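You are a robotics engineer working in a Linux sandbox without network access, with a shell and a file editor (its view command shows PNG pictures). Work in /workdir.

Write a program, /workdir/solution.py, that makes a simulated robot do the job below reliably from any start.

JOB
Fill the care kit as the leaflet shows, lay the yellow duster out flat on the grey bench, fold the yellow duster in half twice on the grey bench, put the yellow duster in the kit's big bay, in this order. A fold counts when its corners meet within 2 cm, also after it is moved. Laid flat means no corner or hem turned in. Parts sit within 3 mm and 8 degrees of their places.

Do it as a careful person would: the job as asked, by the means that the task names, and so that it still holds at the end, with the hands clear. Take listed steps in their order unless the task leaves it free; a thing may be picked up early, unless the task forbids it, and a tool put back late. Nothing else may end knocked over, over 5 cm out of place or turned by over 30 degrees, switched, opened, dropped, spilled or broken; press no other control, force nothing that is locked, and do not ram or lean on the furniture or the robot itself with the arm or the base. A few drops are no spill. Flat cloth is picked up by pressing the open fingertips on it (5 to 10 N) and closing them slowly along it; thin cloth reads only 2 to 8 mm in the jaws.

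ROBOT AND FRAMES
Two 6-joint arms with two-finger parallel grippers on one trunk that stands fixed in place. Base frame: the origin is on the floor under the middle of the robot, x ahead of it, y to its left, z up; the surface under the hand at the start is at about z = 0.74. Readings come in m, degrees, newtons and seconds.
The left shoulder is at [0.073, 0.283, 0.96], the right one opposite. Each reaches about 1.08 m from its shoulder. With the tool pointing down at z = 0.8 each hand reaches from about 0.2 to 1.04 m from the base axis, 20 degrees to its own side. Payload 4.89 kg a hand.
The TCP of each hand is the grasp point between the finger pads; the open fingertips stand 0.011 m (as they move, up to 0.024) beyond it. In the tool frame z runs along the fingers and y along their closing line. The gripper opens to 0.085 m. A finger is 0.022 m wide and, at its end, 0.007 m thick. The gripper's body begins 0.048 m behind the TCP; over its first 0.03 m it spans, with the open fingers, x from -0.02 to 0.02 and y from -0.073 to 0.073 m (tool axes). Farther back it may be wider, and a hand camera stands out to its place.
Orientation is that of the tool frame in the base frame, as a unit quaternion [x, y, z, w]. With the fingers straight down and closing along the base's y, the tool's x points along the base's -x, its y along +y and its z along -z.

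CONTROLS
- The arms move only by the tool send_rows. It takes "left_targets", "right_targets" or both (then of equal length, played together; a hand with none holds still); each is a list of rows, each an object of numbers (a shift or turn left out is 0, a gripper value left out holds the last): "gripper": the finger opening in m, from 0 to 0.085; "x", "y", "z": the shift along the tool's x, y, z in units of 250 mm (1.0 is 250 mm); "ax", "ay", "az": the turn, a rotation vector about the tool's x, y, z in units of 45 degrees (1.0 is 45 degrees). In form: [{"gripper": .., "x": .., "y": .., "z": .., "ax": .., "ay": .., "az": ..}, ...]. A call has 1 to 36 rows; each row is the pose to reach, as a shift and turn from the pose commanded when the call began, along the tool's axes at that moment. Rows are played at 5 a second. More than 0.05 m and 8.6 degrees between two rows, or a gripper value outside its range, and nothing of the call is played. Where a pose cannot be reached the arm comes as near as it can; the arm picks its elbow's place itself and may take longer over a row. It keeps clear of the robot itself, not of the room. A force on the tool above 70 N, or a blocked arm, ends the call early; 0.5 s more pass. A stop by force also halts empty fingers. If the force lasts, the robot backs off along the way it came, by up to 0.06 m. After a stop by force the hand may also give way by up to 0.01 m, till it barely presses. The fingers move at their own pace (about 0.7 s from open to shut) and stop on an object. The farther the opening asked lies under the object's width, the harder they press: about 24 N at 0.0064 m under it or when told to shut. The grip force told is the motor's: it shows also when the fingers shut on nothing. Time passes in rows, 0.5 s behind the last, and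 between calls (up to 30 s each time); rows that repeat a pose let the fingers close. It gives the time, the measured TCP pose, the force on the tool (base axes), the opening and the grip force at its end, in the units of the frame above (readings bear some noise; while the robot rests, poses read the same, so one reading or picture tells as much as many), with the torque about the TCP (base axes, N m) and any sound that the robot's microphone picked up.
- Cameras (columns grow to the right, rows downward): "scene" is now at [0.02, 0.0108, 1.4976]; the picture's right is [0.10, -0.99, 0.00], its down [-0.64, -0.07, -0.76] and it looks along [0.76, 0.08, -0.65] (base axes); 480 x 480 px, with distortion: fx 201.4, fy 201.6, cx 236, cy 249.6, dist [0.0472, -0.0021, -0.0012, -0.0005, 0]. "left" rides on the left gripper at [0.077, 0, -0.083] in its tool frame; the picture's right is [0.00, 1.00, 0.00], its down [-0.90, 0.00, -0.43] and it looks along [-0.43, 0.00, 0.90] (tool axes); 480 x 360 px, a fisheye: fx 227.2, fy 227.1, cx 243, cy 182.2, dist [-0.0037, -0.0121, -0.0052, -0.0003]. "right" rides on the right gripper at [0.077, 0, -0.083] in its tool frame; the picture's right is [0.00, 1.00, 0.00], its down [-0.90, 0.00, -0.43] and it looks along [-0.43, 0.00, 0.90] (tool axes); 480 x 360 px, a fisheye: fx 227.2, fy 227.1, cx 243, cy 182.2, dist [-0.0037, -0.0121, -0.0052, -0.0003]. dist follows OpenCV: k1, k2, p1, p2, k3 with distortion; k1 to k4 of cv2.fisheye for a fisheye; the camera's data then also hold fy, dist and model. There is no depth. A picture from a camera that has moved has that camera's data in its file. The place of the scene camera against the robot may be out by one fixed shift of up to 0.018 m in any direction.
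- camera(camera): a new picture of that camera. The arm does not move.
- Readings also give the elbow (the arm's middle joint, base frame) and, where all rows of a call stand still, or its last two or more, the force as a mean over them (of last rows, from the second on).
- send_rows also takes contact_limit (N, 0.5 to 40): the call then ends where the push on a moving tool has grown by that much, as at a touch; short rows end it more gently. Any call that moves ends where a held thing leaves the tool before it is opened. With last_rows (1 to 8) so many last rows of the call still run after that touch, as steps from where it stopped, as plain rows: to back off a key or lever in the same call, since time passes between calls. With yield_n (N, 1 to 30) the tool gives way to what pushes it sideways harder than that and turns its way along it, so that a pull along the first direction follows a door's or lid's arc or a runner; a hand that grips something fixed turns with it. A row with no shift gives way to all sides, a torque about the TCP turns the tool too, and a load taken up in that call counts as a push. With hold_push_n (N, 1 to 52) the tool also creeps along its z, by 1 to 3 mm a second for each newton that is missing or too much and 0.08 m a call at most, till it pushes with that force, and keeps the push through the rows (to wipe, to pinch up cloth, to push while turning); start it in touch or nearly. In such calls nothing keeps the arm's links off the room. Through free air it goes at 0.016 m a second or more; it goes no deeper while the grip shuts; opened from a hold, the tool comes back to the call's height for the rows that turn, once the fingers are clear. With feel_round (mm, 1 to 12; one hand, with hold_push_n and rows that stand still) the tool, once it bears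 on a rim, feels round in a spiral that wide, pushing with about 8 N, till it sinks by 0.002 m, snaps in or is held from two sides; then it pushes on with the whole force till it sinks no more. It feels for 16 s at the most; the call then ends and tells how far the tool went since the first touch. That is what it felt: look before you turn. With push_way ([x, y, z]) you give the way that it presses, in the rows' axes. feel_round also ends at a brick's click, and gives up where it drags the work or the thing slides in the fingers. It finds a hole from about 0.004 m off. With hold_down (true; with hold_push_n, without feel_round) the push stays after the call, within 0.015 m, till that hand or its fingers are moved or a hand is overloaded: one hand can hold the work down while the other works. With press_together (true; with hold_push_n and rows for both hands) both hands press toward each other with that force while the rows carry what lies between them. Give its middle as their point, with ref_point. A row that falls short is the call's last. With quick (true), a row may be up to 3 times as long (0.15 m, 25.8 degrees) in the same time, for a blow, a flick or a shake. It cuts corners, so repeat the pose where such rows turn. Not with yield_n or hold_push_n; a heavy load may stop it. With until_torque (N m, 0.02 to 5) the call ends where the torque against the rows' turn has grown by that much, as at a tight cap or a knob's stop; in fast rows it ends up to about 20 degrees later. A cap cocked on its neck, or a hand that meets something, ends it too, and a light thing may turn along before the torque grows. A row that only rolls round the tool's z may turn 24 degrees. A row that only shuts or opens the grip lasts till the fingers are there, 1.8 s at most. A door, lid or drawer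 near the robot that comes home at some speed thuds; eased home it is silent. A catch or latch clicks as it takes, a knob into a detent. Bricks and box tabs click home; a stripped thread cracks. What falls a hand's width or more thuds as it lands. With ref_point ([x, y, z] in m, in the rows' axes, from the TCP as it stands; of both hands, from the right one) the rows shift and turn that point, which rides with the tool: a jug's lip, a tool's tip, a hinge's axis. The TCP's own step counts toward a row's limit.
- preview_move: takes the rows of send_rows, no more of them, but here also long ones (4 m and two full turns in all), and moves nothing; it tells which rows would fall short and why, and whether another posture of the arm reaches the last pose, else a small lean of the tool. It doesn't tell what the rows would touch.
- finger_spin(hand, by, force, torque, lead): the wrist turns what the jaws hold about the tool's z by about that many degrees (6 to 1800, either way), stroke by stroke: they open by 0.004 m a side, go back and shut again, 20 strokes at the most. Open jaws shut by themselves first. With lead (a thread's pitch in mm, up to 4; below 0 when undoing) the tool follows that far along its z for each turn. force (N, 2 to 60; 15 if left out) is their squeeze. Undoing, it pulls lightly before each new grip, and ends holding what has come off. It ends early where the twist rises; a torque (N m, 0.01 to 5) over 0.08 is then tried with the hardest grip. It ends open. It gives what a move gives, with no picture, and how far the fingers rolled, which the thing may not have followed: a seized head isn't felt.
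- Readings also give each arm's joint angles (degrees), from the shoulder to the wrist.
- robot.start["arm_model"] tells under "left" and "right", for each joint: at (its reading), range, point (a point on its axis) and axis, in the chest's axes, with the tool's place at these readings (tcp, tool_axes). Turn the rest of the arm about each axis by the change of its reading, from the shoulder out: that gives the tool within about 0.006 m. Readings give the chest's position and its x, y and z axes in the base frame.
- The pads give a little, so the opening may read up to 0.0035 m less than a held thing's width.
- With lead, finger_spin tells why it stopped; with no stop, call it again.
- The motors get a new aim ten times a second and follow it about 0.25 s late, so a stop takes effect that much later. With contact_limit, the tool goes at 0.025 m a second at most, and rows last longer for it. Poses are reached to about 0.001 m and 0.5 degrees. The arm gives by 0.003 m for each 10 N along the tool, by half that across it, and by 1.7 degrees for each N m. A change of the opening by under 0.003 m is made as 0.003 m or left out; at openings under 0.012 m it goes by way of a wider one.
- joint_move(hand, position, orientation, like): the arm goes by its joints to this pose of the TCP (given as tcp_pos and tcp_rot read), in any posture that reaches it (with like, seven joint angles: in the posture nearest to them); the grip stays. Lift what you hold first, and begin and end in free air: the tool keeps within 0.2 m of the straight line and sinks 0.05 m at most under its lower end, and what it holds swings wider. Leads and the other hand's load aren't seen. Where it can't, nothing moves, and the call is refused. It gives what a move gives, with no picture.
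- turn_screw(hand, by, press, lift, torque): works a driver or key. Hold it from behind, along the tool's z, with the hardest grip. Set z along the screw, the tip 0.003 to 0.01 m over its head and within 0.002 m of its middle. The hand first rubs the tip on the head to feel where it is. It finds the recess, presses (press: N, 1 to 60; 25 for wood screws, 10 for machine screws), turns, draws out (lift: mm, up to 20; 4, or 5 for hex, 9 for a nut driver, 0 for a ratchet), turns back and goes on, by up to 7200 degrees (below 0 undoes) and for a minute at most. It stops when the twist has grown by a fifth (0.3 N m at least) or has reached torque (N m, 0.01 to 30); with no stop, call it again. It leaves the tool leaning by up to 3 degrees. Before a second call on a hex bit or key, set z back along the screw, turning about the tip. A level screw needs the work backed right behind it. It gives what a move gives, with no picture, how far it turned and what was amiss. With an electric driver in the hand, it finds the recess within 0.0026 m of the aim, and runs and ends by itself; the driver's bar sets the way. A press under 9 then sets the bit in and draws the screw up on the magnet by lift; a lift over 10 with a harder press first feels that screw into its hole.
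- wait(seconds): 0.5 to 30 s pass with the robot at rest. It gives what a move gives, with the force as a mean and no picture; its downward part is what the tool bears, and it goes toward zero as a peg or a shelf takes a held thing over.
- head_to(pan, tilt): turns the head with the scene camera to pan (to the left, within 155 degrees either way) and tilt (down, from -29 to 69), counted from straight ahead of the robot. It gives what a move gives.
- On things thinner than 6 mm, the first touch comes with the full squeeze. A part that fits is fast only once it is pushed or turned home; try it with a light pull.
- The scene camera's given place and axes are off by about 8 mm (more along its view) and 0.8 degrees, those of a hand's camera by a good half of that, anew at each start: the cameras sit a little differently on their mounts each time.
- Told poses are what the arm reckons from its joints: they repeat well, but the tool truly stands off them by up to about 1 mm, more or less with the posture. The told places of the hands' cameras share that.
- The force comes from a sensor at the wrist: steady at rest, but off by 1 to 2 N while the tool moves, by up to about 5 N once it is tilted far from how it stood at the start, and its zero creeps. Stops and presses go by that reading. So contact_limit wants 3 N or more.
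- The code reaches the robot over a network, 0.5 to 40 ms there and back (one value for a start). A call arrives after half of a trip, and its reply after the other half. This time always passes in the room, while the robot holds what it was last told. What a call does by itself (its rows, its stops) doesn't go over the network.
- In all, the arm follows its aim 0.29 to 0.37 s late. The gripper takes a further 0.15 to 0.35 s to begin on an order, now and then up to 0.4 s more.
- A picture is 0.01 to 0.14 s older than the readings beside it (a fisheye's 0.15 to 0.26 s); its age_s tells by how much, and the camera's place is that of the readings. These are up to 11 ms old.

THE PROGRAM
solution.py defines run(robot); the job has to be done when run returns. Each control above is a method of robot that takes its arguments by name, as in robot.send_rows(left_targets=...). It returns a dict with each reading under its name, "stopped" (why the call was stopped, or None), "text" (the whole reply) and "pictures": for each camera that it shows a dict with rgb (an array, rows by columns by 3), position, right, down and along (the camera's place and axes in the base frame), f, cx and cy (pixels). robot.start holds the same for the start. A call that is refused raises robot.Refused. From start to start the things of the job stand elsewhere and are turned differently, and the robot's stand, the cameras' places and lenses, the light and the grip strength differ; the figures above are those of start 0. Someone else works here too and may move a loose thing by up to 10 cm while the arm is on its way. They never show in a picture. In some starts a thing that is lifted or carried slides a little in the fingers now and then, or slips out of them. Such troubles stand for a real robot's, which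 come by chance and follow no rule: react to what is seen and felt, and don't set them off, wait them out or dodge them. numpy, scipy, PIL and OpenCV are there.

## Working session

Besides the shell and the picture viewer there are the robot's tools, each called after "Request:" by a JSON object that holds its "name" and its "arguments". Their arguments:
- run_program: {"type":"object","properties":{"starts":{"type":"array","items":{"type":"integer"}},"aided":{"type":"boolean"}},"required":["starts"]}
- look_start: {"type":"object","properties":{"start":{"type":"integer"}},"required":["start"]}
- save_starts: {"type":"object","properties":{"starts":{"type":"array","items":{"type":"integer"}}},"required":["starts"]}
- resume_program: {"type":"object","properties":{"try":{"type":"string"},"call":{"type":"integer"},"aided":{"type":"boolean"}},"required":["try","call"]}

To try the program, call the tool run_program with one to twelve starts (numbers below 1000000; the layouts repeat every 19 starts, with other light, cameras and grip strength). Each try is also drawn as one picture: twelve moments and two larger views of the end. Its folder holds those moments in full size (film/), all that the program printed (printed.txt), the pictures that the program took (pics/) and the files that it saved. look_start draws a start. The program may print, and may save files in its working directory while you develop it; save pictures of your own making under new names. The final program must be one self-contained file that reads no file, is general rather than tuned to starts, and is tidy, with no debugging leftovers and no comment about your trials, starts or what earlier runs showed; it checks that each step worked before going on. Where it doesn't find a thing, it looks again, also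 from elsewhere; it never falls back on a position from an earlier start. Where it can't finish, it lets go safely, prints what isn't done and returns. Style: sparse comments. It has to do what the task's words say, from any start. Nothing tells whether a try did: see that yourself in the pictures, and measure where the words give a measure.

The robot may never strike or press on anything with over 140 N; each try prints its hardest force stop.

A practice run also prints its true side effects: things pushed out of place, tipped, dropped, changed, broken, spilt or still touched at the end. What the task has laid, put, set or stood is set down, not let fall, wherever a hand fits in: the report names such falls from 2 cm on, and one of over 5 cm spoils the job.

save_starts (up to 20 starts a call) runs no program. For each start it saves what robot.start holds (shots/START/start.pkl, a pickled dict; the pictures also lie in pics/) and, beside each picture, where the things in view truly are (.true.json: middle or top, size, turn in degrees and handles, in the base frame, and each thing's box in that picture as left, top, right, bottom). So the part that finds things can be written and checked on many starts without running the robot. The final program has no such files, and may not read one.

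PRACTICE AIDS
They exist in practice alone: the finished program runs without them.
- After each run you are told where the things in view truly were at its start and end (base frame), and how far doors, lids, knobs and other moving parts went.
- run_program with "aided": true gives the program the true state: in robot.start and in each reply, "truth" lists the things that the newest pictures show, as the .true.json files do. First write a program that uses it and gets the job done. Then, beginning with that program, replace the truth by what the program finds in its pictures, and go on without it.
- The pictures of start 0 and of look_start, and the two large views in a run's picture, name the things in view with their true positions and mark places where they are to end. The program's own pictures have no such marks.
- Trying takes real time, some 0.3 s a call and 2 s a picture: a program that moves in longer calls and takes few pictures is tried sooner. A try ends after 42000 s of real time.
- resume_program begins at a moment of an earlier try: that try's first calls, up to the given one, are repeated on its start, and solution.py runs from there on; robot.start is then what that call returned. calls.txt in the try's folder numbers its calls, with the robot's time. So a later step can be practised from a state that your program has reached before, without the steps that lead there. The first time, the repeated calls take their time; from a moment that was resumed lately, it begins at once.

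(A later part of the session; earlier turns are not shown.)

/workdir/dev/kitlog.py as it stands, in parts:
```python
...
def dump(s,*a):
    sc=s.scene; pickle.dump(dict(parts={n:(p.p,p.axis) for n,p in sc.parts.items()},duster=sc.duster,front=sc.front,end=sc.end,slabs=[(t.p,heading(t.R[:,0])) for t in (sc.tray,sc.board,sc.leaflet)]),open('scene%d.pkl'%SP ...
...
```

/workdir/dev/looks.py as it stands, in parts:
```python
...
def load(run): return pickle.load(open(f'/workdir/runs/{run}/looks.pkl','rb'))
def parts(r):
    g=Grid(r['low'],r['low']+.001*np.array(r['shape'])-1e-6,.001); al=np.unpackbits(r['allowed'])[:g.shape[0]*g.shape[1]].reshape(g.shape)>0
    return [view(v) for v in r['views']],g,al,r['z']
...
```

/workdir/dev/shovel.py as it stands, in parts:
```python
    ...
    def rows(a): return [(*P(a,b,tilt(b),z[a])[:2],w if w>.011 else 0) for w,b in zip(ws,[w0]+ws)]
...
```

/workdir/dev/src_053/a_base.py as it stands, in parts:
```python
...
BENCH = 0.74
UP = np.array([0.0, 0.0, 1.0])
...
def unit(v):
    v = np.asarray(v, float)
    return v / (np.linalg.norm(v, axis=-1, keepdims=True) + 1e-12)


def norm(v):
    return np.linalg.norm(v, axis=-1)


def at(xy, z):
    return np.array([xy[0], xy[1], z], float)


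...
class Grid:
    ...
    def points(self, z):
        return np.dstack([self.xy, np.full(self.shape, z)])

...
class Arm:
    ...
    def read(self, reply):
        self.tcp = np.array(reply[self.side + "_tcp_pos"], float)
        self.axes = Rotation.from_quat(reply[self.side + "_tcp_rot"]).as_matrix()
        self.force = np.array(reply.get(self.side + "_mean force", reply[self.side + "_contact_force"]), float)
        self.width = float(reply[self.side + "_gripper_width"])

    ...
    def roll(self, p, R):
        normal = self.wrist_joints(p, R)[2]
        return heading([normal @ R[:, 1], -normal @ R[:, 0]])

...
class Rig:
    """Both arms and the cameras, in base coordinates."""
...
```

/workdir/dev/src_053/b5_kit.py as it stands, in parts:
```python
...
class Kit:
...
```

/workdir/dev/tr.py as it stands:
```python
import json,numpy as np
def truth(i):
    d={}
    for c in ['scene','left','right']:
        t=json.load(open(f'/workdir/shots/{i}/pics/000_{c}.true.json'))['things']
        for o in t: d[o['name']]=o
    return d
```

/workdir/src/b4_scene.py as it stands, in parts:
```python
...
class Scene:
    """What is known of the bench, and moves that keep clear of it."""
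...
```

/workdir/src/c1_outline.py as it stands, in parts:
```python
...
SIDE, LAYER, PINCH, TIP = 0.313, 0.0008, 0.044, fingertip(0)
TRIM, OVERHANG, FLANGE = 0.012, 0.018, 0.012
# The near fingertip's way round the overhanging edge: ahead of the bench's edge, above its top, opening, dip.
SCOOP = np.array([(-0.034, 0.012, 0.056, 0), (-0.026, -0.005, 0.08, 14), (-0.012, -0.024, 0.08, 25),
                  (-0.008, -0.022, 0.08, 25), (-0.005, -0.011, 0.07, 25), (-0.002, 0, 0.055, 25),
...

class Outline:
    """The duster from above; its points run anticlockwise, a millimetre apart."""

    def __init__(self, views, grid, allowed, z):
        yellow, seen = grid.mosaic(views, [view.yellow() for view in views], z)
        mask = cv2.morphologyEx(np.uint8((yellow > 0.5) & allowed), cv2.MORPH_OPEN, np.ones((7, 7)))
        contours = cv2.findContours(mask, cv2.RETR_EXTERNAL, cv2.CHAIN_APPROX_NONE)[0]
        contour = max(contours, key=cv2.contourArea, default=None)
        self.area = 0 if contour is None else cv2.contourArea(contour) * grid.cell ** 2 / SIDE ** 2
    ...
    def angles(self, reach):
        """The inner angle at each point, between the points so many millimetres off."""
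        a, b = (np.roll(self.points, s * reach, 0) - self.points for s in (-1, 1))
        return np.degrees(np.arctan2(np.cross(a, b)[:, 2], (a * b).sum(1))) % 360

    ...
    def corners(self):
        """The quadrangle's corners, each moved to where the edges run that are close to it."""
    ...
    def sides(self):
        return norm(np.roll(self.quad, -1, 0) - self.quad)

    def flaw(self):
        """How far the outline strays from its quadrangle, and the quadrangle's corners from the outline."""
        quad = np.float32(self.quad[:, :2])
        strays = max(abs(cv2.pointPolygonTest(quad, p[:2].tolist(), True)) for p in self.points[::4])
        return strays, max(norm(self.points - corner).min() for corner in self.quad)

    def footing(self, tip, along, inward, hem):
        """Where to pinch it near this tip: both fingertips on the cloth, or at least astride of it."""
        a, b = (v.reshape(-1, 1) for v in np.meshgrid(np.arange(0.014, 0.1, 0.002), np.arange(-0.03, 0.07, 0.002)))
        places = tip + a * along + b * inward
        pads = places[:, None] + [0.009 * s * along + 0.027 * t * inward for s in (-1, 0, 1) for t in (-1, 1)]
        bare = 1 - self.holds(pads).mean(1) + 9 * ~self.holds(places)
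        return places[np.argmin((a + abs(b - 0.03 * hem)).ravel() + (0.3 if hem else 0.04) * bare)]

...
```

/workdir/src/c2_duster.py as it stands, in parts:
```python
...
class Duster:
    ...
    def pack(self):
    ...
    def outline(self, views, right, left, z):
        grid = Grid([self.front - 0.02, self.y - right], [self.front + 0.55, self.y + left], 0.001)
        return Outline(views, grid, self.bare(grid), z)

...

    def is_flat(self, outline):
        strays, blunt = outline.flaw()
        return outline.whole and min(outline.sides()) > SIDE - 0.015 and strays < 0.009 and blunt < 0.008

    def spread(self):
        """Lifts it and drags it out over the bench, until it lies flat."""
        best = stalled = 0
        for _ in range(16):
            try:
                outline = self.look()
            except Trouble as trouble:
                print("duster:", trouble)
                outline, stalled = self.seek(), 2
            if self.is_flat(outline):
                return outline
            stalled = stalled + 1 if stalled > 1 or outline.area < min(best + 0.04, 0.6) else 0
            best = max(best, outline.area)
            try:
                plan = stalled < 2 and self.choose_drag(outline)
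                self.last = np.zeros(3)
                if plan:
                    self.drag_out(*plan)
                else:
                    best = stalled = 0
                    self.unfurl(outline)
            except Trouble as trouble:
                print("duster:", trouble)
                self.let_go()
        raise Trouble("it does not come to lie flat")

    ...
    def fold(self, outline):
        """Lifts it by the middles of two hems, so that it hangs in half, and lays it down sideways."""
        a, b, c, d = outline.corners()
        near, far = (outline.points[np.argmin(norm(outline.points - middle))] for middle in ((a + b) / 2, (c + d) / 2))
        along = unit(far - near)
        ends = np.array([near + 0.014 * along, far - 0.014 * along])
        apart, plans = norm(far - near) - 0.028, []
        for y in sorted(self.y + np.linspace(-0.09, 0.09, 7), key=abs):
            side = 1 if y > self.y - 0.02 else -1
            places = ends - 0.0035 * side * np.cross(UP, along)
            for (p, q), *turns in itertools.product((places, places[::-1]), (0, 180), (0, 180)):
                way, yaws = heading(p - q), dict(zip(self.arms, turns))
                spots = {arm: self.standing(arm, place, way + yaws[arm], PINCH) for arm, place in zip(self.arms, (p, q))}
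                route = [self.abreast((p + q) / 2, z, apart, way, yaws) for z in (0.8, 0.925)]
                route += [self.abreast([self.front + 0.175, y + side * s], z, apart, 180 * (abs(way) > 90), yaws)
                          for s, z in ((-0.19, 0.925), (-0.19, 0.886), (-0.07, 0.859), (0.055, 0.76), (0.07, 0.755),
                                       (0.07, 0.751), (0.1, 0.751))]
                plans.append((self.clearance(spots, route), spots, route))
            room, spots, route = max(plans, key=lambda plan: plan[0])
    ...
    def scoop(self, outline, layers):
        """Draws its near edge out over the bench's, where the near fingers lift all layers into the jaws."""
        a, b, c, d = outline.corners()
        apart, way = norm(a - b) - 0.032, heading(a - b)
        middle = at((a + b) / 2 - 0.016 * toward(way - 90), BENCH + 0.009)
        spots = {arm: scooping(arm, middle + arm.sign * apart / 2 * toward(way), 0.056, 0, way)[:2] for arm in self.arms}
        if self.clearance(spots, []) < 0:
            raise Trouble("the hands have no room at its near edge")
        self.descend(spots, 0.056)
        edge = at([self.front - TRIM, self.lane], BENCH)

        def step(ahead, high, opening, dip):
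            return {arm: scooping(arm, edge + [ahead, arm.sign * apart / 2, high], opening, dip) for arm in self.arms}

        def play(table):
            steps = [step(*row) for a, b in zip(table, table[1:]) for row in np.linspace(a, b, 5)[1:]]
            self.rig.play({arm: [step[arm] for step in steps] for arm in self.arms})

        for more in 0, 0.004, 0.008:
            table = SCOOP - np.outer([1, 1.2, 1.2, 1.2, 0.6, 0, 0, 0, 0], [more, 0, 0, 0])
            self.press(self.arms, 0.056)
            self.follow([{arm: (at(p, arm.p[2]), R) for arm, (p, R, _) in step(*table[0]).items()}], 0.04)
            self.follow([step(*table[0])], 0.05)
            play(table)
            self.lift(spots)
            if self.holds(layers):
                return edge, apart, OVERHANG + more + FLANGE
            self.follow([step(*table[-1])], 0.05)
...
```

View /workdir/dev/a.png

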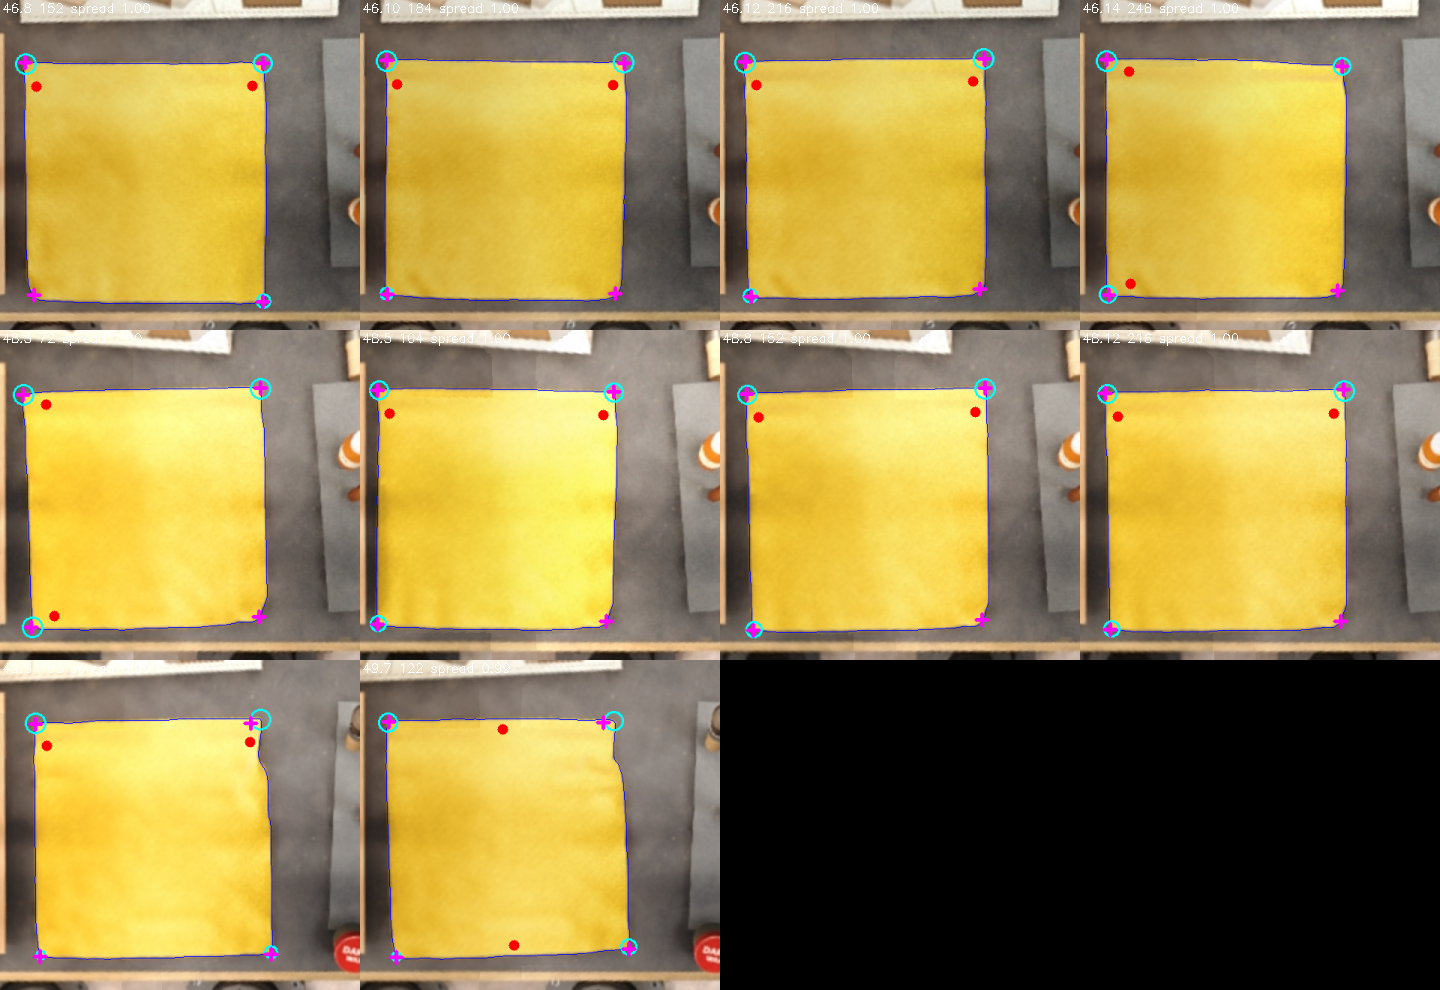

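```bash
cd /workdir/dev && cat > fl.py <<'E'
from looks import *
import glob,multiprocessing as mp
def one(d):
    out=[]
    for i,r in enumerate(pickle.load(open(d,'rb'))):
        if r['stage']!='spread' or r['true'][1]<.93: continue
        try: o=Outline(*parts(r))
        except Exception: continue
        if not o.whole: continue
        out.append(dict(run=d.split('/')[-2],i=i,points=o.points,quad=o.quad,corners=o.corners(),true=r['true'],area=o.area))
    return out
with mp.Pool(8) as p: A=sum(p.map(one,sorted(glob.glob('/workdir/runs/*/looks.pkl'))),[])
pickle.dump(A,open('fl.pkl','wb')); print(len(A))
E
timeout 550 python3 fl.py; cat > fl2.py <<'E'
from off import *
A=pickle.load(open('fl.pkl','rb')); rows=[]
for a in A:
    o=Outline.__new__(Outline); o.points,o.quad=a['points'],a['quad']; C=np.array(a['true'][0]); P=np.float32(o.points[:,:2]); L=a['corners']
    inside=max(cv2.pointPolygonTest(P,c[:2].tolist(),True) for c in C)
    hull=cv2.convexHull(P); conc=max(cv2.pointPolygonTest(hull,p.tolist(),True) for p in P[::3])
    lb=max(norm(o.points-c).min() for c in L); ls=norm(np.roll(L,-1,0)-L)
    ts=norm(np.roll(C,-1,0)-C)
    tip=max(min(o.angles(14)[norm(o.points-c)<.03],default=180) for c in L)
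    rows.append((inside*1e3,a['run'][:3]+'_'+a['run'].split('start')[1],a['i'],a['true'][1],ts.min()*1e3,C[:,2].max()*1e3-740,o.sides().min()*1e3,*np.array(o.flaw())*1e3,conc*1e3,lb*1e3,ls.min()*1e3,tip))
print('inside run i open tmin z | side strays blunt conc lblunt lside tip')
for r in sorted(rows):
    if r[6]>292 and r[7]<13 and r[8]<17 and (r[0]>4.5 or r[4]<302 or r[8]>8): print('%4.0f %-6s %2d %.2f %.0f %2.0f | %.0f %4.1f %4.1f  c%4.1f lb%4.1f %.0f %.0f'%r)
G=np.array([r[6:] for r in rows if r[0]<4.5 and r[4]>=302 and r[8]<=8]); print(len(G),np.percentile(G,[0,50,90,100],axis=0).round(1))
E
python3 fl2.py
```

```text
76
inside run i open tmin z | side strays blunt conc lblunt lside tip
  -2 053_2  11 0.98 310  3 | 311  5.7  8.5  c 2.6 lb 4.8 310 118
  -1 053_25  3 0.99 304  1 | 311  6.2 10.2  c 2.7 lb 6.2 310 129
  -1 035_15 11 0.95 294  4 | 297  8.7 11.0  c15.3 lb 8.0 300 116
  -1 053_25  6 0.98 291  1 | 298  9.9 13.4  c 3.0 lb 6.9 297 133
  -1 056_48  9 1.00 306  2 | 316  8.6 13.3  c 2.0 lb 7.2 312 133
  -1 053_3   3 0.96 293  1 | 297  6.2  6.7  c10.6 lb 3.9 297 111
  -0 053_25  5 1.00 303  1 | 310  6.1  8.6  c 2.6 lb 5.7 309 121
  -0 053_2   4 0.97 294 14 | 302  9.6  7.3  c16.7 lb 4.3 302 113
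  -0 056_48  7 1.00 306  1 | 316  8.7 13.0  c 2.0 lb 7.5 311 135
  -0 035_15  7 0.96 292  4 | 297 11.1 11.6  c11.0 lb 4.2 291 110
  -0 053_2  10 0.98 307  1 | 313  5.5  8.1  c 2.3 lb 5.2 310 125
  -0 056_48 13 1.00 306  1 | 316  9.3 13.1  c 2.4 lb 7.6 312 137
  -0 056_48 14 0.99 306  2 | 316  8.9 13.1  c 2.0 lb 7.5 312 136
  -0 056_48 12 1.00 307  2 | 316  9.0 12.7  c 2.7 lb 7.3 312 133
   0 056_48  5 1.00 305  2 | 315  8.8 12.5  c 3.1 lb 7.2 310 135
   0 056_48  8 1.00 305  2 | 317  8.5 13.3  c 2.2 lb 7.9 312 136
   0 056_48  6 1.00 306  1 | 317  8.2 12.8  c 2.6 lb 7.1 312 133
   0 056_48  3 1.00 304  2 | 315  9.9 14.8  c 2.9 lb 7.3 309 134
   1 056_48 10 0.98 306  1 | 316  8.7 13.6  c 3.0 lb 7.2 312 135
   1 056_48 11 0.99 306  1 | 316  8.4 13.0  c 2.4 lb 7.2 312 133
   1 056_48 15 1.00 306  2 | 317  9.0 13.1  c 1.7 lb 7.3 312 133
   2 053_6   4 0.97 289 27 | 303 10.4 14.2  c 3.9 lb 9.4 297 136
   2 056_46  8 1.00 305 14 | 318  6.8 11.2  c 2.5 lb 7.8 315 140
   2 056_46 15 0.97 286 14 | 299  8.9 12.9  c11.9 lb 8.1 295 141
   2 053_15  3 0.98 304  1 | 310  8.0 12.5  c 3.7 lb10.3 309 139
   2 056_46 11 1.00 305 14 | 317  7.2 11.0  c 2.5 lb 8.3 315 142
   2 056_46  5 0.98 302 14 | 307  8.2 13.2  c 4.3 lb 8.4 301 142
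   2 056_46 10 1.00 304 14 | 316  6.8 11.5  c 3.0 lb 8.0 314 142
   3 056_46  6 0.99 291 14 | 303  9.4 13.5  c10.2 lb 7.5 301 140
   3 056_46  9 0.97 287 14 | 299  8.5 12.8  c12.2 lb 7.2 295 137
   3 056_46  7 0.99 303 14 | 311  8.4 12.0  c 6.9 lb 7.0 310 136
   3 056_46 13 1.00 305 14 | 317  7.7 11.2  c 1.8 lb 8.5 315 143
   3 056_46 14 1.00 298 14 | 313  7.7 11.5  c 2.0 lb 8.1 308 142
   3 056_46 12 1.00 305 14 | 318  7.2 10.5  c 2.7 lb 7.7 316 137
   5 056_49  7 0.99 286  1 | 308  7.1  7.9  c 8.3 lb 5.1 303 117
   6 053_2   9 0.98 294  7 | 310 10.2 14.8  c 3.3 lb 5.9 305 116
   7 056_49  6 0.99 287  1 | 303  7.4  8.7  c 9.2 lb 5.0 301 116
26 [[300.1   2.6   4.1   2.    2.5 305.6 101.3]
 [312.5   4.4   6.    3.2   4.4 311.1 113.6]
 [316.3   8.3   7.3  11.6   5.3 314.9 120.8]
 [317.3  12.9   7.6  18.    6.7 315.8 130.1]]
```

```bash
cd /workdir/dev && grep -A14 "LOOK fold " ../runs/056_start17/log.txt | cut -c1-230 | head -36; for s in 39 40 42 44 47 49 51 52 56; do grep -A1 "LOOK fold " ../runs/056_start$s/log.txt | tail -1 | sed "s/.*quad/$s/"; done; python3 -c "
from looks import *
for s in (17,40): print([(i,r['stage']) for i,r in enumerate(load(f'056_start{s}'))])"
```

```text
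[105 264s 991r] LOOK fold area 0.51 open 0.51 whole 1 sides [157.1, 321.9, 154.5, 320.5] flaw [3.8, 7.2] true [315.3, 11.2, 318.2, 8.6, 321.0, 312.7] top 0.757 
      CORNERS [[518, -98, 742], [833, -110, 746], [839, -102, 741], [521, -90, 741]] quad [[521, 54], [517, -103], [839, -112], [841, 42]]
[108 272s 1019r]   pinch z [0.7606 0.7615] [0.0568, 0.0568] [[0.4, 1.4, 5.8], [-0.1, -0.8, 5.8]]
[115 285s 1108r] SNAP scooped [[492, -74, 773], [767, -109, 746], [786, -91, 741], [491, -76, 774]] (0.48, 0.786) [0.0024, 0.0032] [[499, 53, 756], [499, -73, 757]]
[118 289s 1143r] LOOK fold_again area 0.11 open 0.31 whole 0 sides [153.7, 66.5, 160.7, 73.6] flaw [10.9, 12.5] true [186.0, 25.9, 202.0, 3.7, 200.2, 187.5] top 0.882 
      CORNERS [[633, -74, 869], [768, -109, 746], [786, -91, 741], [632, -77, 871]] quad [[716, 51], [716, -103], [782, -110], [790, 51]]
[121 293s 1181r] SNAP laid [[750, -95, 767], [771, -109, 744], [787, -90, 741], [749, -98, 770]] (0.24, 0.781) [0.0028, 0.0032] [[759, 33, 750], [750, -94, 750]]
[121 293s 1181r]   release apart 0.125 [0.0028, 0.0032]
[127 301s 1213r] LOOK fold_again area 0.26 open 0.27 whole 1 sides [157.0, 166.6, 165.6, 157.0] flaw [9.3, 12.8] true [19.9, 24.9, 19.0, 18.6, 13.4, 11.6] top 0.765 
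      CORNERS [[790, -102, 742], [771, -108, 742], [787, -89, 741], [773, -99, 749]] quad [[635, 54], [628, -103], [794, -111], [792, 55]]
[132 318s 1253r]   pinch z [0.7575] [0.076] [[-0.1, 0.8, 6.7]]
   [135] send_rows: stopped in row 4 (left hand): the held thing left the tool; the commanded pose is now the measured one
[135 328s 1341r]   SHORT stopped in row 4 (left hand): the held thing left the tool; the commanded pose is now the measured one [('left', array([ 0.6245, -0.0101,  0.7815]), array([ 0.625 , -0.0101,  0.8045]), -64, np.float64(0.0)
[138 333s 1348r] LOOK turn_round area 0.26 open 0.26 whole 1 sides [164.9, 159.0, 155.5, 167.0] flaw [7.7, 9.9] true [20.6, 25.6, 20.2, 19.0, 12.5, 11.4] top 0.764 
      CORNERS [[546, 63, 743], [565, 71, 742], [549, 51, 741], [564, 62, 749]] quad [[542, 71], [550, -94], [708, -86], [709, 70]]
--
[244 624s 2936r] LOOK fold area 0.51 open 0.5 whole 1 sides [156.9, 324.4, 157.0, 317.3] flaw [6.2, 10.2] true [314.0, 14.5, 317.2, 7.5, 321.4, 310.0] top 0.757 
      CORNERS [[524, -112, 743], [838, -108, 745], [845, -96, 741], [528, -106, 741]] quad [[522, 39], [521, -118], [845, -113], [840, 44]]
[247 632s 2962r]   pinch z [0.7609 0.7612] [0.0568, 0.0568] [[0.6, 0.6, 5.8], [1.1, -1.5, 6.0]]
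[254 645s 3037r] SNAP scooped [[488, -64, 783], [780, -95, 745], [789, -83, 741], [492, -57, 773]] (0.49, 0.783) [0.0024, 0.0024] [[501, 52, 756], [499, -72, 757]]
[257 649s 3061r] LOOK fold_again area 0.12 open 0.32 whole 0 sides [154.1, 71.2, 152.3, 81.7] flaw [6.8, 4.9] true [200.6, 15.5, 203.7, 12.8, 208.5, 196.4] top 0.878 
      CORNERS [[633, -64, 878], [780, -95, 745], [789, -83, 741], [632, -56, 868]] quad [[716, 60], [716, -94], [787, -94], [798, 58]]
[260 653s 3091r] SNAP laid [[760, -73, 781], [789, -94, 745], [795, -82, 741], [760, -65, 772]] (0.26, 0.781) [0.0024, 0.0024] [[768, 44, 751], [760, -80, 754]]
[260 653s 3091r]   release apart 0.124 [0.0024, 0.0024]
[266 662s 3123r] LOOK fold_again area 0.27 open 0.27 whole 1 sides [157.2, 163.3, 172.6, 157.2] flaw [8.8, 12.1] true [19.0, 14.8, 22.6, 19.4, 7.9, 27.3] top 0.767 
      CORNERS [[802, -69, 747], [796, -87, 746], [801, -74, 741], [784, -63, 751]] quad [[626, 53], [643, -104], [806, -91], [780, 80]]
[271 679s 3153r]   pinch z [0.7574] [0.076] [[0.2, 0.8, 6.8]]
   [274] send_rows: stopped in row 4 (left hand): the held thing left the tool; the commanded pose is now the measured one
[274 689s 3207r]   SHORT stopped in row 4 (left hand): the held thing left the tool; the commanded pose is now the measured one [('left', array([ 0.6253, -0.0092,  0.7824]), array([ 0.625 , -0.0101,  0.8044]), -64, np.float64(0.0)
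[277 695s 3214r] LOOK turn_round area 0.26 open 0.27 whole 1 sides [169.0, 156.9, 157.3, 162.8] flaw [8.6, 11.6] true [18.4, 15.6, 23.3, 19.7, 7.2, 26.9] top 0.767 
      CORNERS [[543, 52, 747], [550, 69, 746], [543, 56, 741], [561, 45, 751]] quad [[541, 73], [551, -96], [707, -87], [703, 70]]
39 [[516, 110], [520, -46], [838, -39], [839, 116]]
40 [[421, 72], [422, -84], [741, -81], [742, 76]]
42 [[422, 77], [420, -80], [739, -83], [747, 73]]
44 [[570, 91], [570, -65], [888, -62], [892, 94]]
47 [[471, 93], [475, -63], [794, -56], [786, 105]]
49 [[470, 95], [476, -63], [792, -55], [788, 98]]
51 [[470, 71], [472, -80], [792, -99], [799, 63]]
52 [[470, 74], [473, -84], [791, -82], [794, 75]]
56 [[523, 113], [520, -46], [839, -42], [841, 113]]
[(0, 'spread'), (1, 'spread'), (2, 'spread'), (3, 'spread'), (4, 'fold'), (5, 'fold_again'), (6, 'fold_again'), (7, 'turn_round'), (8, 'spread'), (9, 'spread'), (10, 'spread'), (11, 'spread'), (12, 'spread'), (13, 'fold'), (14, 'fold_again'), (15, 'fold_again'), (16, 'turn_round'), (17, 'stow')]
[(0, 'spread'), (1, 'spread'), (2, 'spread'), (3, 'spread'), (4, 'spread'), (5, 'spread'), (6, 'spread'), (7, 'spread'), (8, 'spread'), (9, 'fold'), (10, 'fold_again'), (11, 'fold_again'), (12, 'turn_round'), (13, 'stow')]
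```

```bash
cd /workdir/dev && python3 looks.py 056 4 0.75 17:4,6,13,15 40:8,9,11,12 && cp a.png b.png && python3 -c "
import cv2,numpy as np,glob
ims=[cv2.imread(f'../runs/056_start{s}/snap{k:02d}.png') for s,k in ((17,0),(17,2),(40,0),(40,1))]
cv2.imwrite('a.png',np.hstack(ims)[:,:,:][:, :])"
```

```text
(no output)
```

View /workdir/dev/b.png

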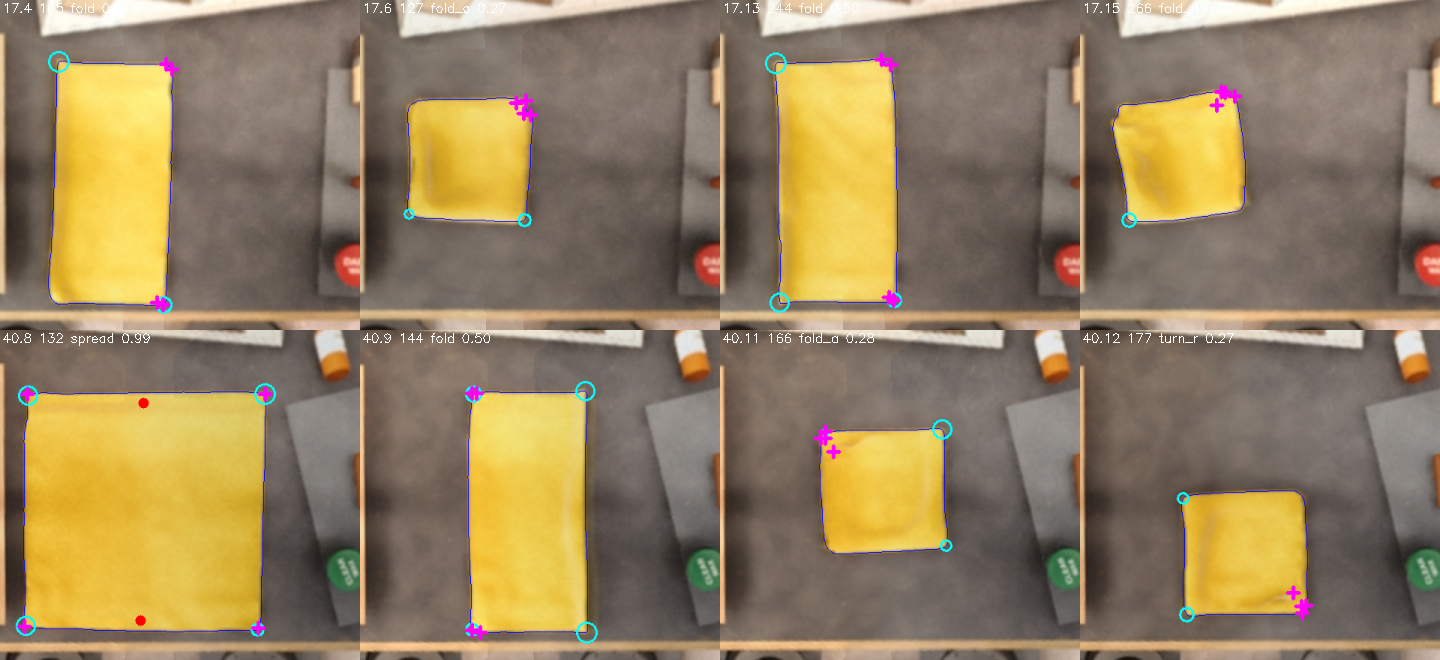

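View /workdir/dev/a.png

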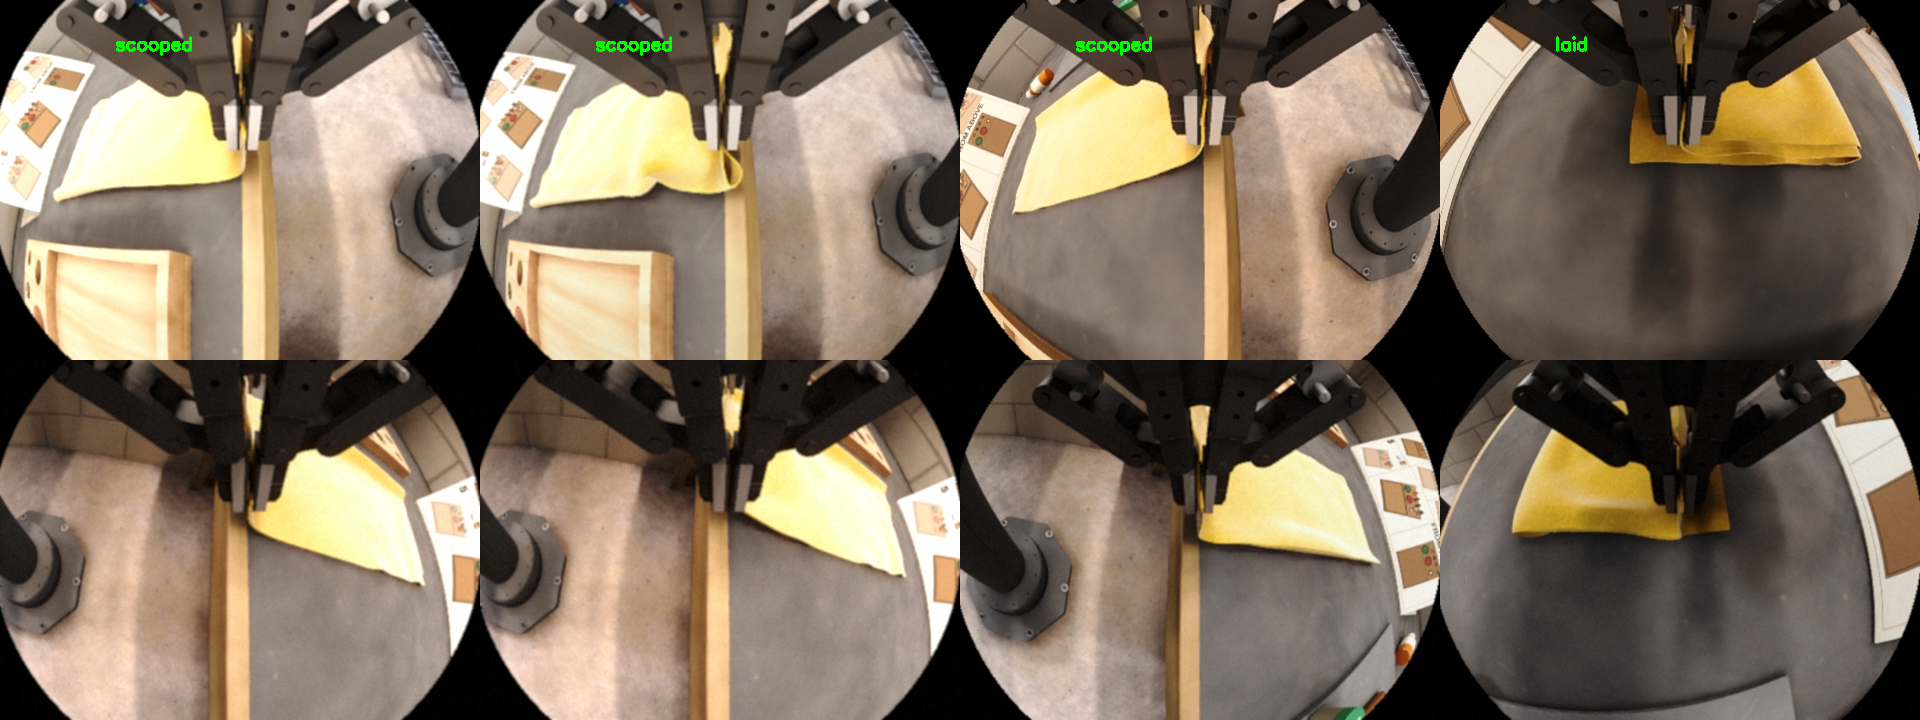

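```bash
cd /workdir/dev && cat > f1.py <<'E'
from looks import *
import glob
rows=[]
for d in sorted(sum((glob.glob(f'/workdir/runs/{r}_start*/looks.pkl') for r in sys.argv[1:]),[])):
    R=pickle.load(open(d,'rb'))
    for i,r in enumerate(R):
        if r['stage']!='fold' or 'spots' not in R[i-1]: continue
        F=np.array(R[i-1]['true'][0]); C=np.array(r['true'][0]); S=sorted(R[i-1]['spots'],key=lambda p:p[0])
        o=Outline(*parts(r)); side=-np.sign(C[:,1].mean()-o.middle[1]); out=[]
        for k,s in enumerate(S):
            ids=np.argsort(F[:,0])[2*k:2*k+2]; t,b=sorted(ids,key=lambda j:side*F[j,1])
            u=unit(F[t]-F[b]); pred=(F[t]-s)@u-(s-F[b])@u
            ax=unit(S[1]-S[0])*[1,1,0]
            out+=[pred,-side*(C[t]-C[b])[1],(F[t]-F[b])@ax*(2*k-1),(C[t]-C[b])[0]*(2*k-1),(C[t]-C[b])[2],norm(F[t]-F[b])-.313]
        rows.append(out); print('%-7s %+d'%(d.split('/')[-2].replace('start',''),side),' | '.join('lat pred %3.0f got %3.0f  long pred %3.0f got %3.0f z %2.0f hem %3.0f'%tuple(np.array(out[6*k:6*k+6])*1e3) for k in (0,1)))
A=np.array(rows)*1e3; print(A.mean(0).round(1)); print(A.std(0).round(1)); print('resid',(A[:,[1,7]]-A[:,[0,6]]).mean(0).round(1),(A[:,[1,7]]-A[:,[0,6]]).std(0).round(1))
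E
python3 f1.py 053; python3 f1.py 056
```

```text
053_12  -1 lat pred  -9 got   6  long pred  -6 got  -7 z  2 hem  -3 | lat pred   2 got   4  long pred   4 got   6 z  1 hem   0
053_15  -1 lat pred   0 got   8  long pred  -0 got  -4 z  0 hem   6 | lat pred   1 got   7  long pred   2 got   1 z  4 hem  -4
053_16  +1 lat pred  -1 got   2  long pred   4 got   3 z  2 hem   1 | lat pred   2 got   7  long pred  -4 got  -4 z  0 hem   5
053_19  -1 lat pred  -3 got  10  long pred   6 got   1 z  3 hem   5 | lat pred  -3 got   5  long pred  -5 got   0 z  4 hem  -3
053_2   -1 lat pred   3 got  24  long pred   6 got   9 z  3 hem  -3 | lat pred   1 got   8  long pred  -3 got  -4 z  3 hem   4
053_2   -1 lat pred  -1 got  -3  long pred  -7 got -17 z  2 hem  -4 | lat pred   6 got  10  long pred   9 got   3 z  1 hem  -3
053_25  +1 lat pred   2 got   8  long pred   7 got   3 z  2 hem -10 | lat pred  -0 got   8  long pred  -6 got  -5 z  1 hem   2
053_3   -1 lat pred   3 got  11  long pred  -4 got  -5 z  0 hem   2 | lat pred  -2 got   6  long pred   3 got   4 z  1 hem   2
053_36  +1 lat pred   0 got   5  long pred  -2 got  -3 z  3 hem  -2 | lat pred   4 got   9  long pred   2 got   1 z  1 hem   3
053_5   -1 lat pred  -3 got   4  long pred   0 got  -2 z  1 hem  -1 | lat pred  -0 got   6  long pred   3 got   2 z  2 hem   4
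053_6   +1 lat pred   3 got   5  long pred -10 got  -7 z  1 hem  -1 | lat pred  -2 got   7  long pred   7 got   3 z  1 hem   5
053_7   +1 lat pred   4 got   8  long pred  -1 got  -3 z  0 hem   6 | lat pred   7 got   8  long pred  -0 got  -1 z  1 hem  -5
[-0.2  7.3 -0.6 -2.7  1.6 -0.3  1.3  7.1  0.9  0.5  1.7  0.9]
[3.6 6.2 5.3 6.2 1.1 4.5 3.  1.6 4.6 3.3 1.2 3.5]
resid [7.5 5.8] [5.8 2.4]
056_17  +1 lat pred  -9 got   8  long pred   0 got   3 z  1 hem  -2 | lat pred  -6 got   8  long pred  -2 got  -6 z  5 hem   4
056_17  +1 lat pred  -8 got   6  long pred   8 got   4 z  2 hem   1 | lat pred  -8 got  12  long pred  -6 got  -7 z  4 hem  -1
056_39  -1 lat pred  -6 got  12  long pred  -2 got  -6 z  4 hem  -9 | lat pred  -7 got   3  long pred   8 got   6 z  1 hem   3
056_40  -1 lat pred  -2 got  11  long pred   3 got  -3 z  0 hem  -1 | lat pred  -7 got   6  long pred  -5 got   0 z  4 hem   4
056_42  -1 lat pred  -9 got   8  long pred  -5 got  -6 z  2 hem  -8 | lat pred  -9 got   3  long pred   4 got   4 z  2 hem   5
056_44  +1 lat pred  -7 got   5  long pred  -6 got  -5 z  0 hem   1 | lat pred  -4 got  10  long pred   0 got   1 z  2 hem  -4
056_47  +1 lat pred  -8 got   7  long pred   0 got  -2 z  0 hem   0 | lat pred  -9 got  -4  long pred  -3 got   0 z  2 hem   3
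056_49  +1 lat pred  -5 got   6  long pred   5 got  -2 z -1 hem  -3 | lat pred -19 got  -0  long pred -16 got  -4 z  2 hem -27
056_51  -1 lat pred -10 got   5  long pred  -8 got -10 z  8 hem  -3 | lat pred  -6 got  -1  long pred  15 got   8 z  1 hem  -3
056_52  -1 lat pred  -3 got   9  long pred   8 got   2 z  0 hem  -6 | lat pred -11 got   3  long pred  -5 got  -4 z  1 hem  -1
056_56  -1 lat pred  -5 got  10  long pred   1 got   2 z  0 hem  -1 | lat pred  -7 got   7  long pred   2 got  -2 z  1 hem  -1
[-6.6  7.9  0.4 -2.1  1.5 -2.7 -8.5  4.3 -0.7 -0.4  2.3 -1.6]
[2.5 2.3 5.  4.3 2.5 3.3 3.8 4.6 7.5 4.6 1.4 8.5]
resid [14.5 12.8] [2.2 4.6]
```

```bash
cd /workdir && python3 - <<'E'
def sub(f,a,b,n=1):
    s=open(f).read(); assert s.count(a)>=1,(f,a); open(f,'w').write(s.replace(a,b) if n==0 else s.replace(a,b,n))
f='src/c1_outline.py'
s=open(f).read()
i=s.index("SCOOP = np.array"); j=s.index("class Outline")
s=s[:i]+'''SCOOP = np.array([(-0.034, 0.012, 0.056, 0), (-0.032, -0.006, 0.08, 18), (-0.022, -0.03, 0.08, 35),
                  (-0.008, -0.032, 0.08, 35), (-0.004, -0.014, 0.072, 33), (-0.002, 0, 0.055, 27),
                  (0.003, 0.005, 0.038, 25), (0.006, 0.007, 0.019, 25), (0.008, 0.008, 0, 25)])


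'''+s[j:]
i=s.index("    def flaw(self):"); j=s.index("    def footing(")
s=s[:i]+'''    def is_flat(self):
        """Whether it shows in full size, with no dent from a tucked hem and no corner cut off."""
        corners, hull = self.corners(), cv2.convexHull(np.float32(self.points[:, :2]))
        dent = max(cv2.pointPolygonTest(hull, p[:2].tolist(), True) for p in self.points[::3])
        blunt, bent = (norm(self.points - ends[:, None]).min(1).max() for ends in (corners, self.quad))
        return (self.whole and norm(corners - np.roll(corners, 1, 0)).min() > SIDE - 0.008
                and dent < 0.0065 and blunt < 0.009 and bent < 0.014)

'''+s[j:]
open(f,'w').write(s)
f='src/c2_duster.py'
s=open(f).read()
i=s.index("    def is_flat(self, outline):"); j=s.index("    def spread(self):")
s=s[:i]+s[j:]
s=s.replace("if self.is_flat(outline):","if outline.is_flat():")
open(f,'w').write(s)
sub(f,"""        ends = np.array([near + 0.014 * along, far - 0.014 * along])
""","""        places = near + 0.014 * along, far - 0.014 * along
""")
sub(f,"            places = ends - 0.0035 * side * np.cross(UP, along)\n","")
sub(f,"edge = at([self.front - TRIM, self.lane], BENCH)","edge = at([self.front - TRIM, middle[1]], BENCH)")
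sub(f,"[1, 1.2, 1.2, 1.2, 0.6, 0, 0, 0, 0]","[1, 1, 1, 0.8, 0.3, 0, 0, 0, 0]")
E
cat > src/d_run.py <<'E'


# ---------------------------------------------------------------- the job

def run(robot):
    rig = Rig(robot)
    scene = Scene(rig)
    kit, duster = Kit(scene), Duster(scene)
    steps = [("finding the things", scene.survey), ("filling the kit", kit.fill),
             ("spreading, folding and stowing the duster", lambda: duster.pack(kit)),
             ("checking the kit", kit.fill)]
    for k, (_, step) in enumerate(steps):
        try:
            step()
        except (Trouble, Lost, robot.Refused) as trouble:
            print("Not done (%s): %s." % (trouble, "; ".join(name for name, _ in steps[k:])))
            break
    endings = [kit.abandon] if kit.held else [duster.let_go]
    if scene.leaflet:
        endings += [functools.partial(scene.park, arm) for arm in rig.arms]
    for ending in endings:
        try:
            ending()
        except (Trouble, robot.Refused) as trouble:
            print("While clearing the hands:", trouble)
E
cat dev/cplan2.py; grep -n "flaw" dev/*.py src/*.py | cut -c1-80
```

```text
from plan import *
import plan,io,contextlib
def rect(sc,x0,x1,y0,y1,yaw=0):
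    g=Grid([sc.front-.02,-.5],[sc.front+.5,.5],.001); c=np.array([x0+x1,y0+y1])/2
    m=(abs((g.xy-c)@turn(UP,yaw)[:2,:2])<np.array([x1-x0,y1-y0])/2).all(-1)
    g.mosaic=lambda *a:(m*1.,np.ones(m.shape)); return Outline([],g,np.ones(m.shape,bool),.742)
for i in map(int,sys.argv[1:]):
    with contextlib.redirect_stdout(io.StringIO()): sc=mock(i)
    sc.parts={n:sc.tray.seated(n) for n in HOLES}; d=Duster(sc); f=sc.front; rig=sc.rig; S={}
    def play(rows,**o):
        for k in range(len(next(iter(rows.values())))):
            for a,r in rows.items():
                a.p,a.R,a.grip=r[k]; a.tcp,a.axes=a.p,a.R; a.width=.003; a.force=np.array([0,0,10.])
                S['reach']=S.get('reach','')+(a.side[0] if not a.reaches(a.p,a.R,.002) else '')
                S['room']=min(S.get('room',1),sc.room(a,a.p,a.R,a.grip)[0])
                if a.p[0]>f+.02: S['head']=min(S.get('head',1),sc.headroom(a.p,a.R,a.grip))
                S['lean'+a.side[0]]=max(S.get('lean'+a.side[0],0),np.degrees(np.arccos(min(1,-a.R[2,2])))*(a.p[0]>f+.06)*(a.p[2]<.81))
            S['gap']=min(S.get('gap',1),rig.gap({}))
    rig.play=play; rig.look=lambda a:None; sc.views=lambda *a:[]; d.check=lambda *a:None
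    nxt=[]; d.outline=lambda *a:nxt[0]
    for a,(p,R,g) in d.lookout().items(): a.p,a.R=p,R
    out=[]; ys=[]
    rel=d.release
    def release(sweep=None): ys.append((rig.left.p[1]+rig.right.p[1])/2); rel(sweep)
    d.release=release
    def stage(nm,o,n):
        nxt[:]=[n]; S.clear()
        try: getattr(d,nm)(o); t=''
        except Trouble as e: t='FAIL '+str(e)
        out.append('  %-10s %s %s'%(nm,{k:(round(float(v),3) if k!='reach' else v[:9]) for k,v in S.items()},t))
    stage('fold',rect(sc,f+.02,f+.333,d.y-.157,d.y+.157),None)
    y=ys[0]-.07*np.sign(ys[0]-d.y+.02-1e-3+.03) if 0 else np.clip(0,d.y-.06,d.y+.09)
    G=d.fold_again.__func__.__globals__; O=G['Outline']
    def far(v,grid,*a):
        G['Outline']=O; c=grid.low[1]+.13; r=rect(sc,f+.2,f+.287,c-.078,c+.078); return r
    o=rect(sc,f+.02,f+.333,y-.078,y+.078); n=rect(sc,f+.13,f+.287,y-.078,y+.078); m=rect(sc,f+.04,f+.2,d.y-.078,d.y+.078)
    G['Outline']=far; stage('fold_again',o,n); G['Outline']=O
    stage('turn_round',n,m); d.look()
    stage('stow',m,m)
    print(i,'front %.3f y %.2f'%(f,d.y),*out,sep='\n')
dev/c2_plough_version.py:146:        strays, blunt = outline.flaw()
dev/clothlog.py:10:    say('LOOK',STAGE[0],'area %.2f'%s.area,'open',t[1],'whole
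dev/fl2.py:10:    rows.append((inside*1e3,a['run'][:3]+'_'+a['run'].split('start
dev/fs.py:7:            st=l.split('LOOK ')[1].split()[0]; sides=eval(re.search(
dev/fs.py:8:            if st=='spread': prev='   flat sides %s flaw %s true %s 
dev/fs.py:16:            print('   %-10s'%st,e,'sides',[round(s) for s in sides]
dev/lc.py:18:        if r['stage']=='spread' and (min(o.sides())<.298 or max(o.f
```

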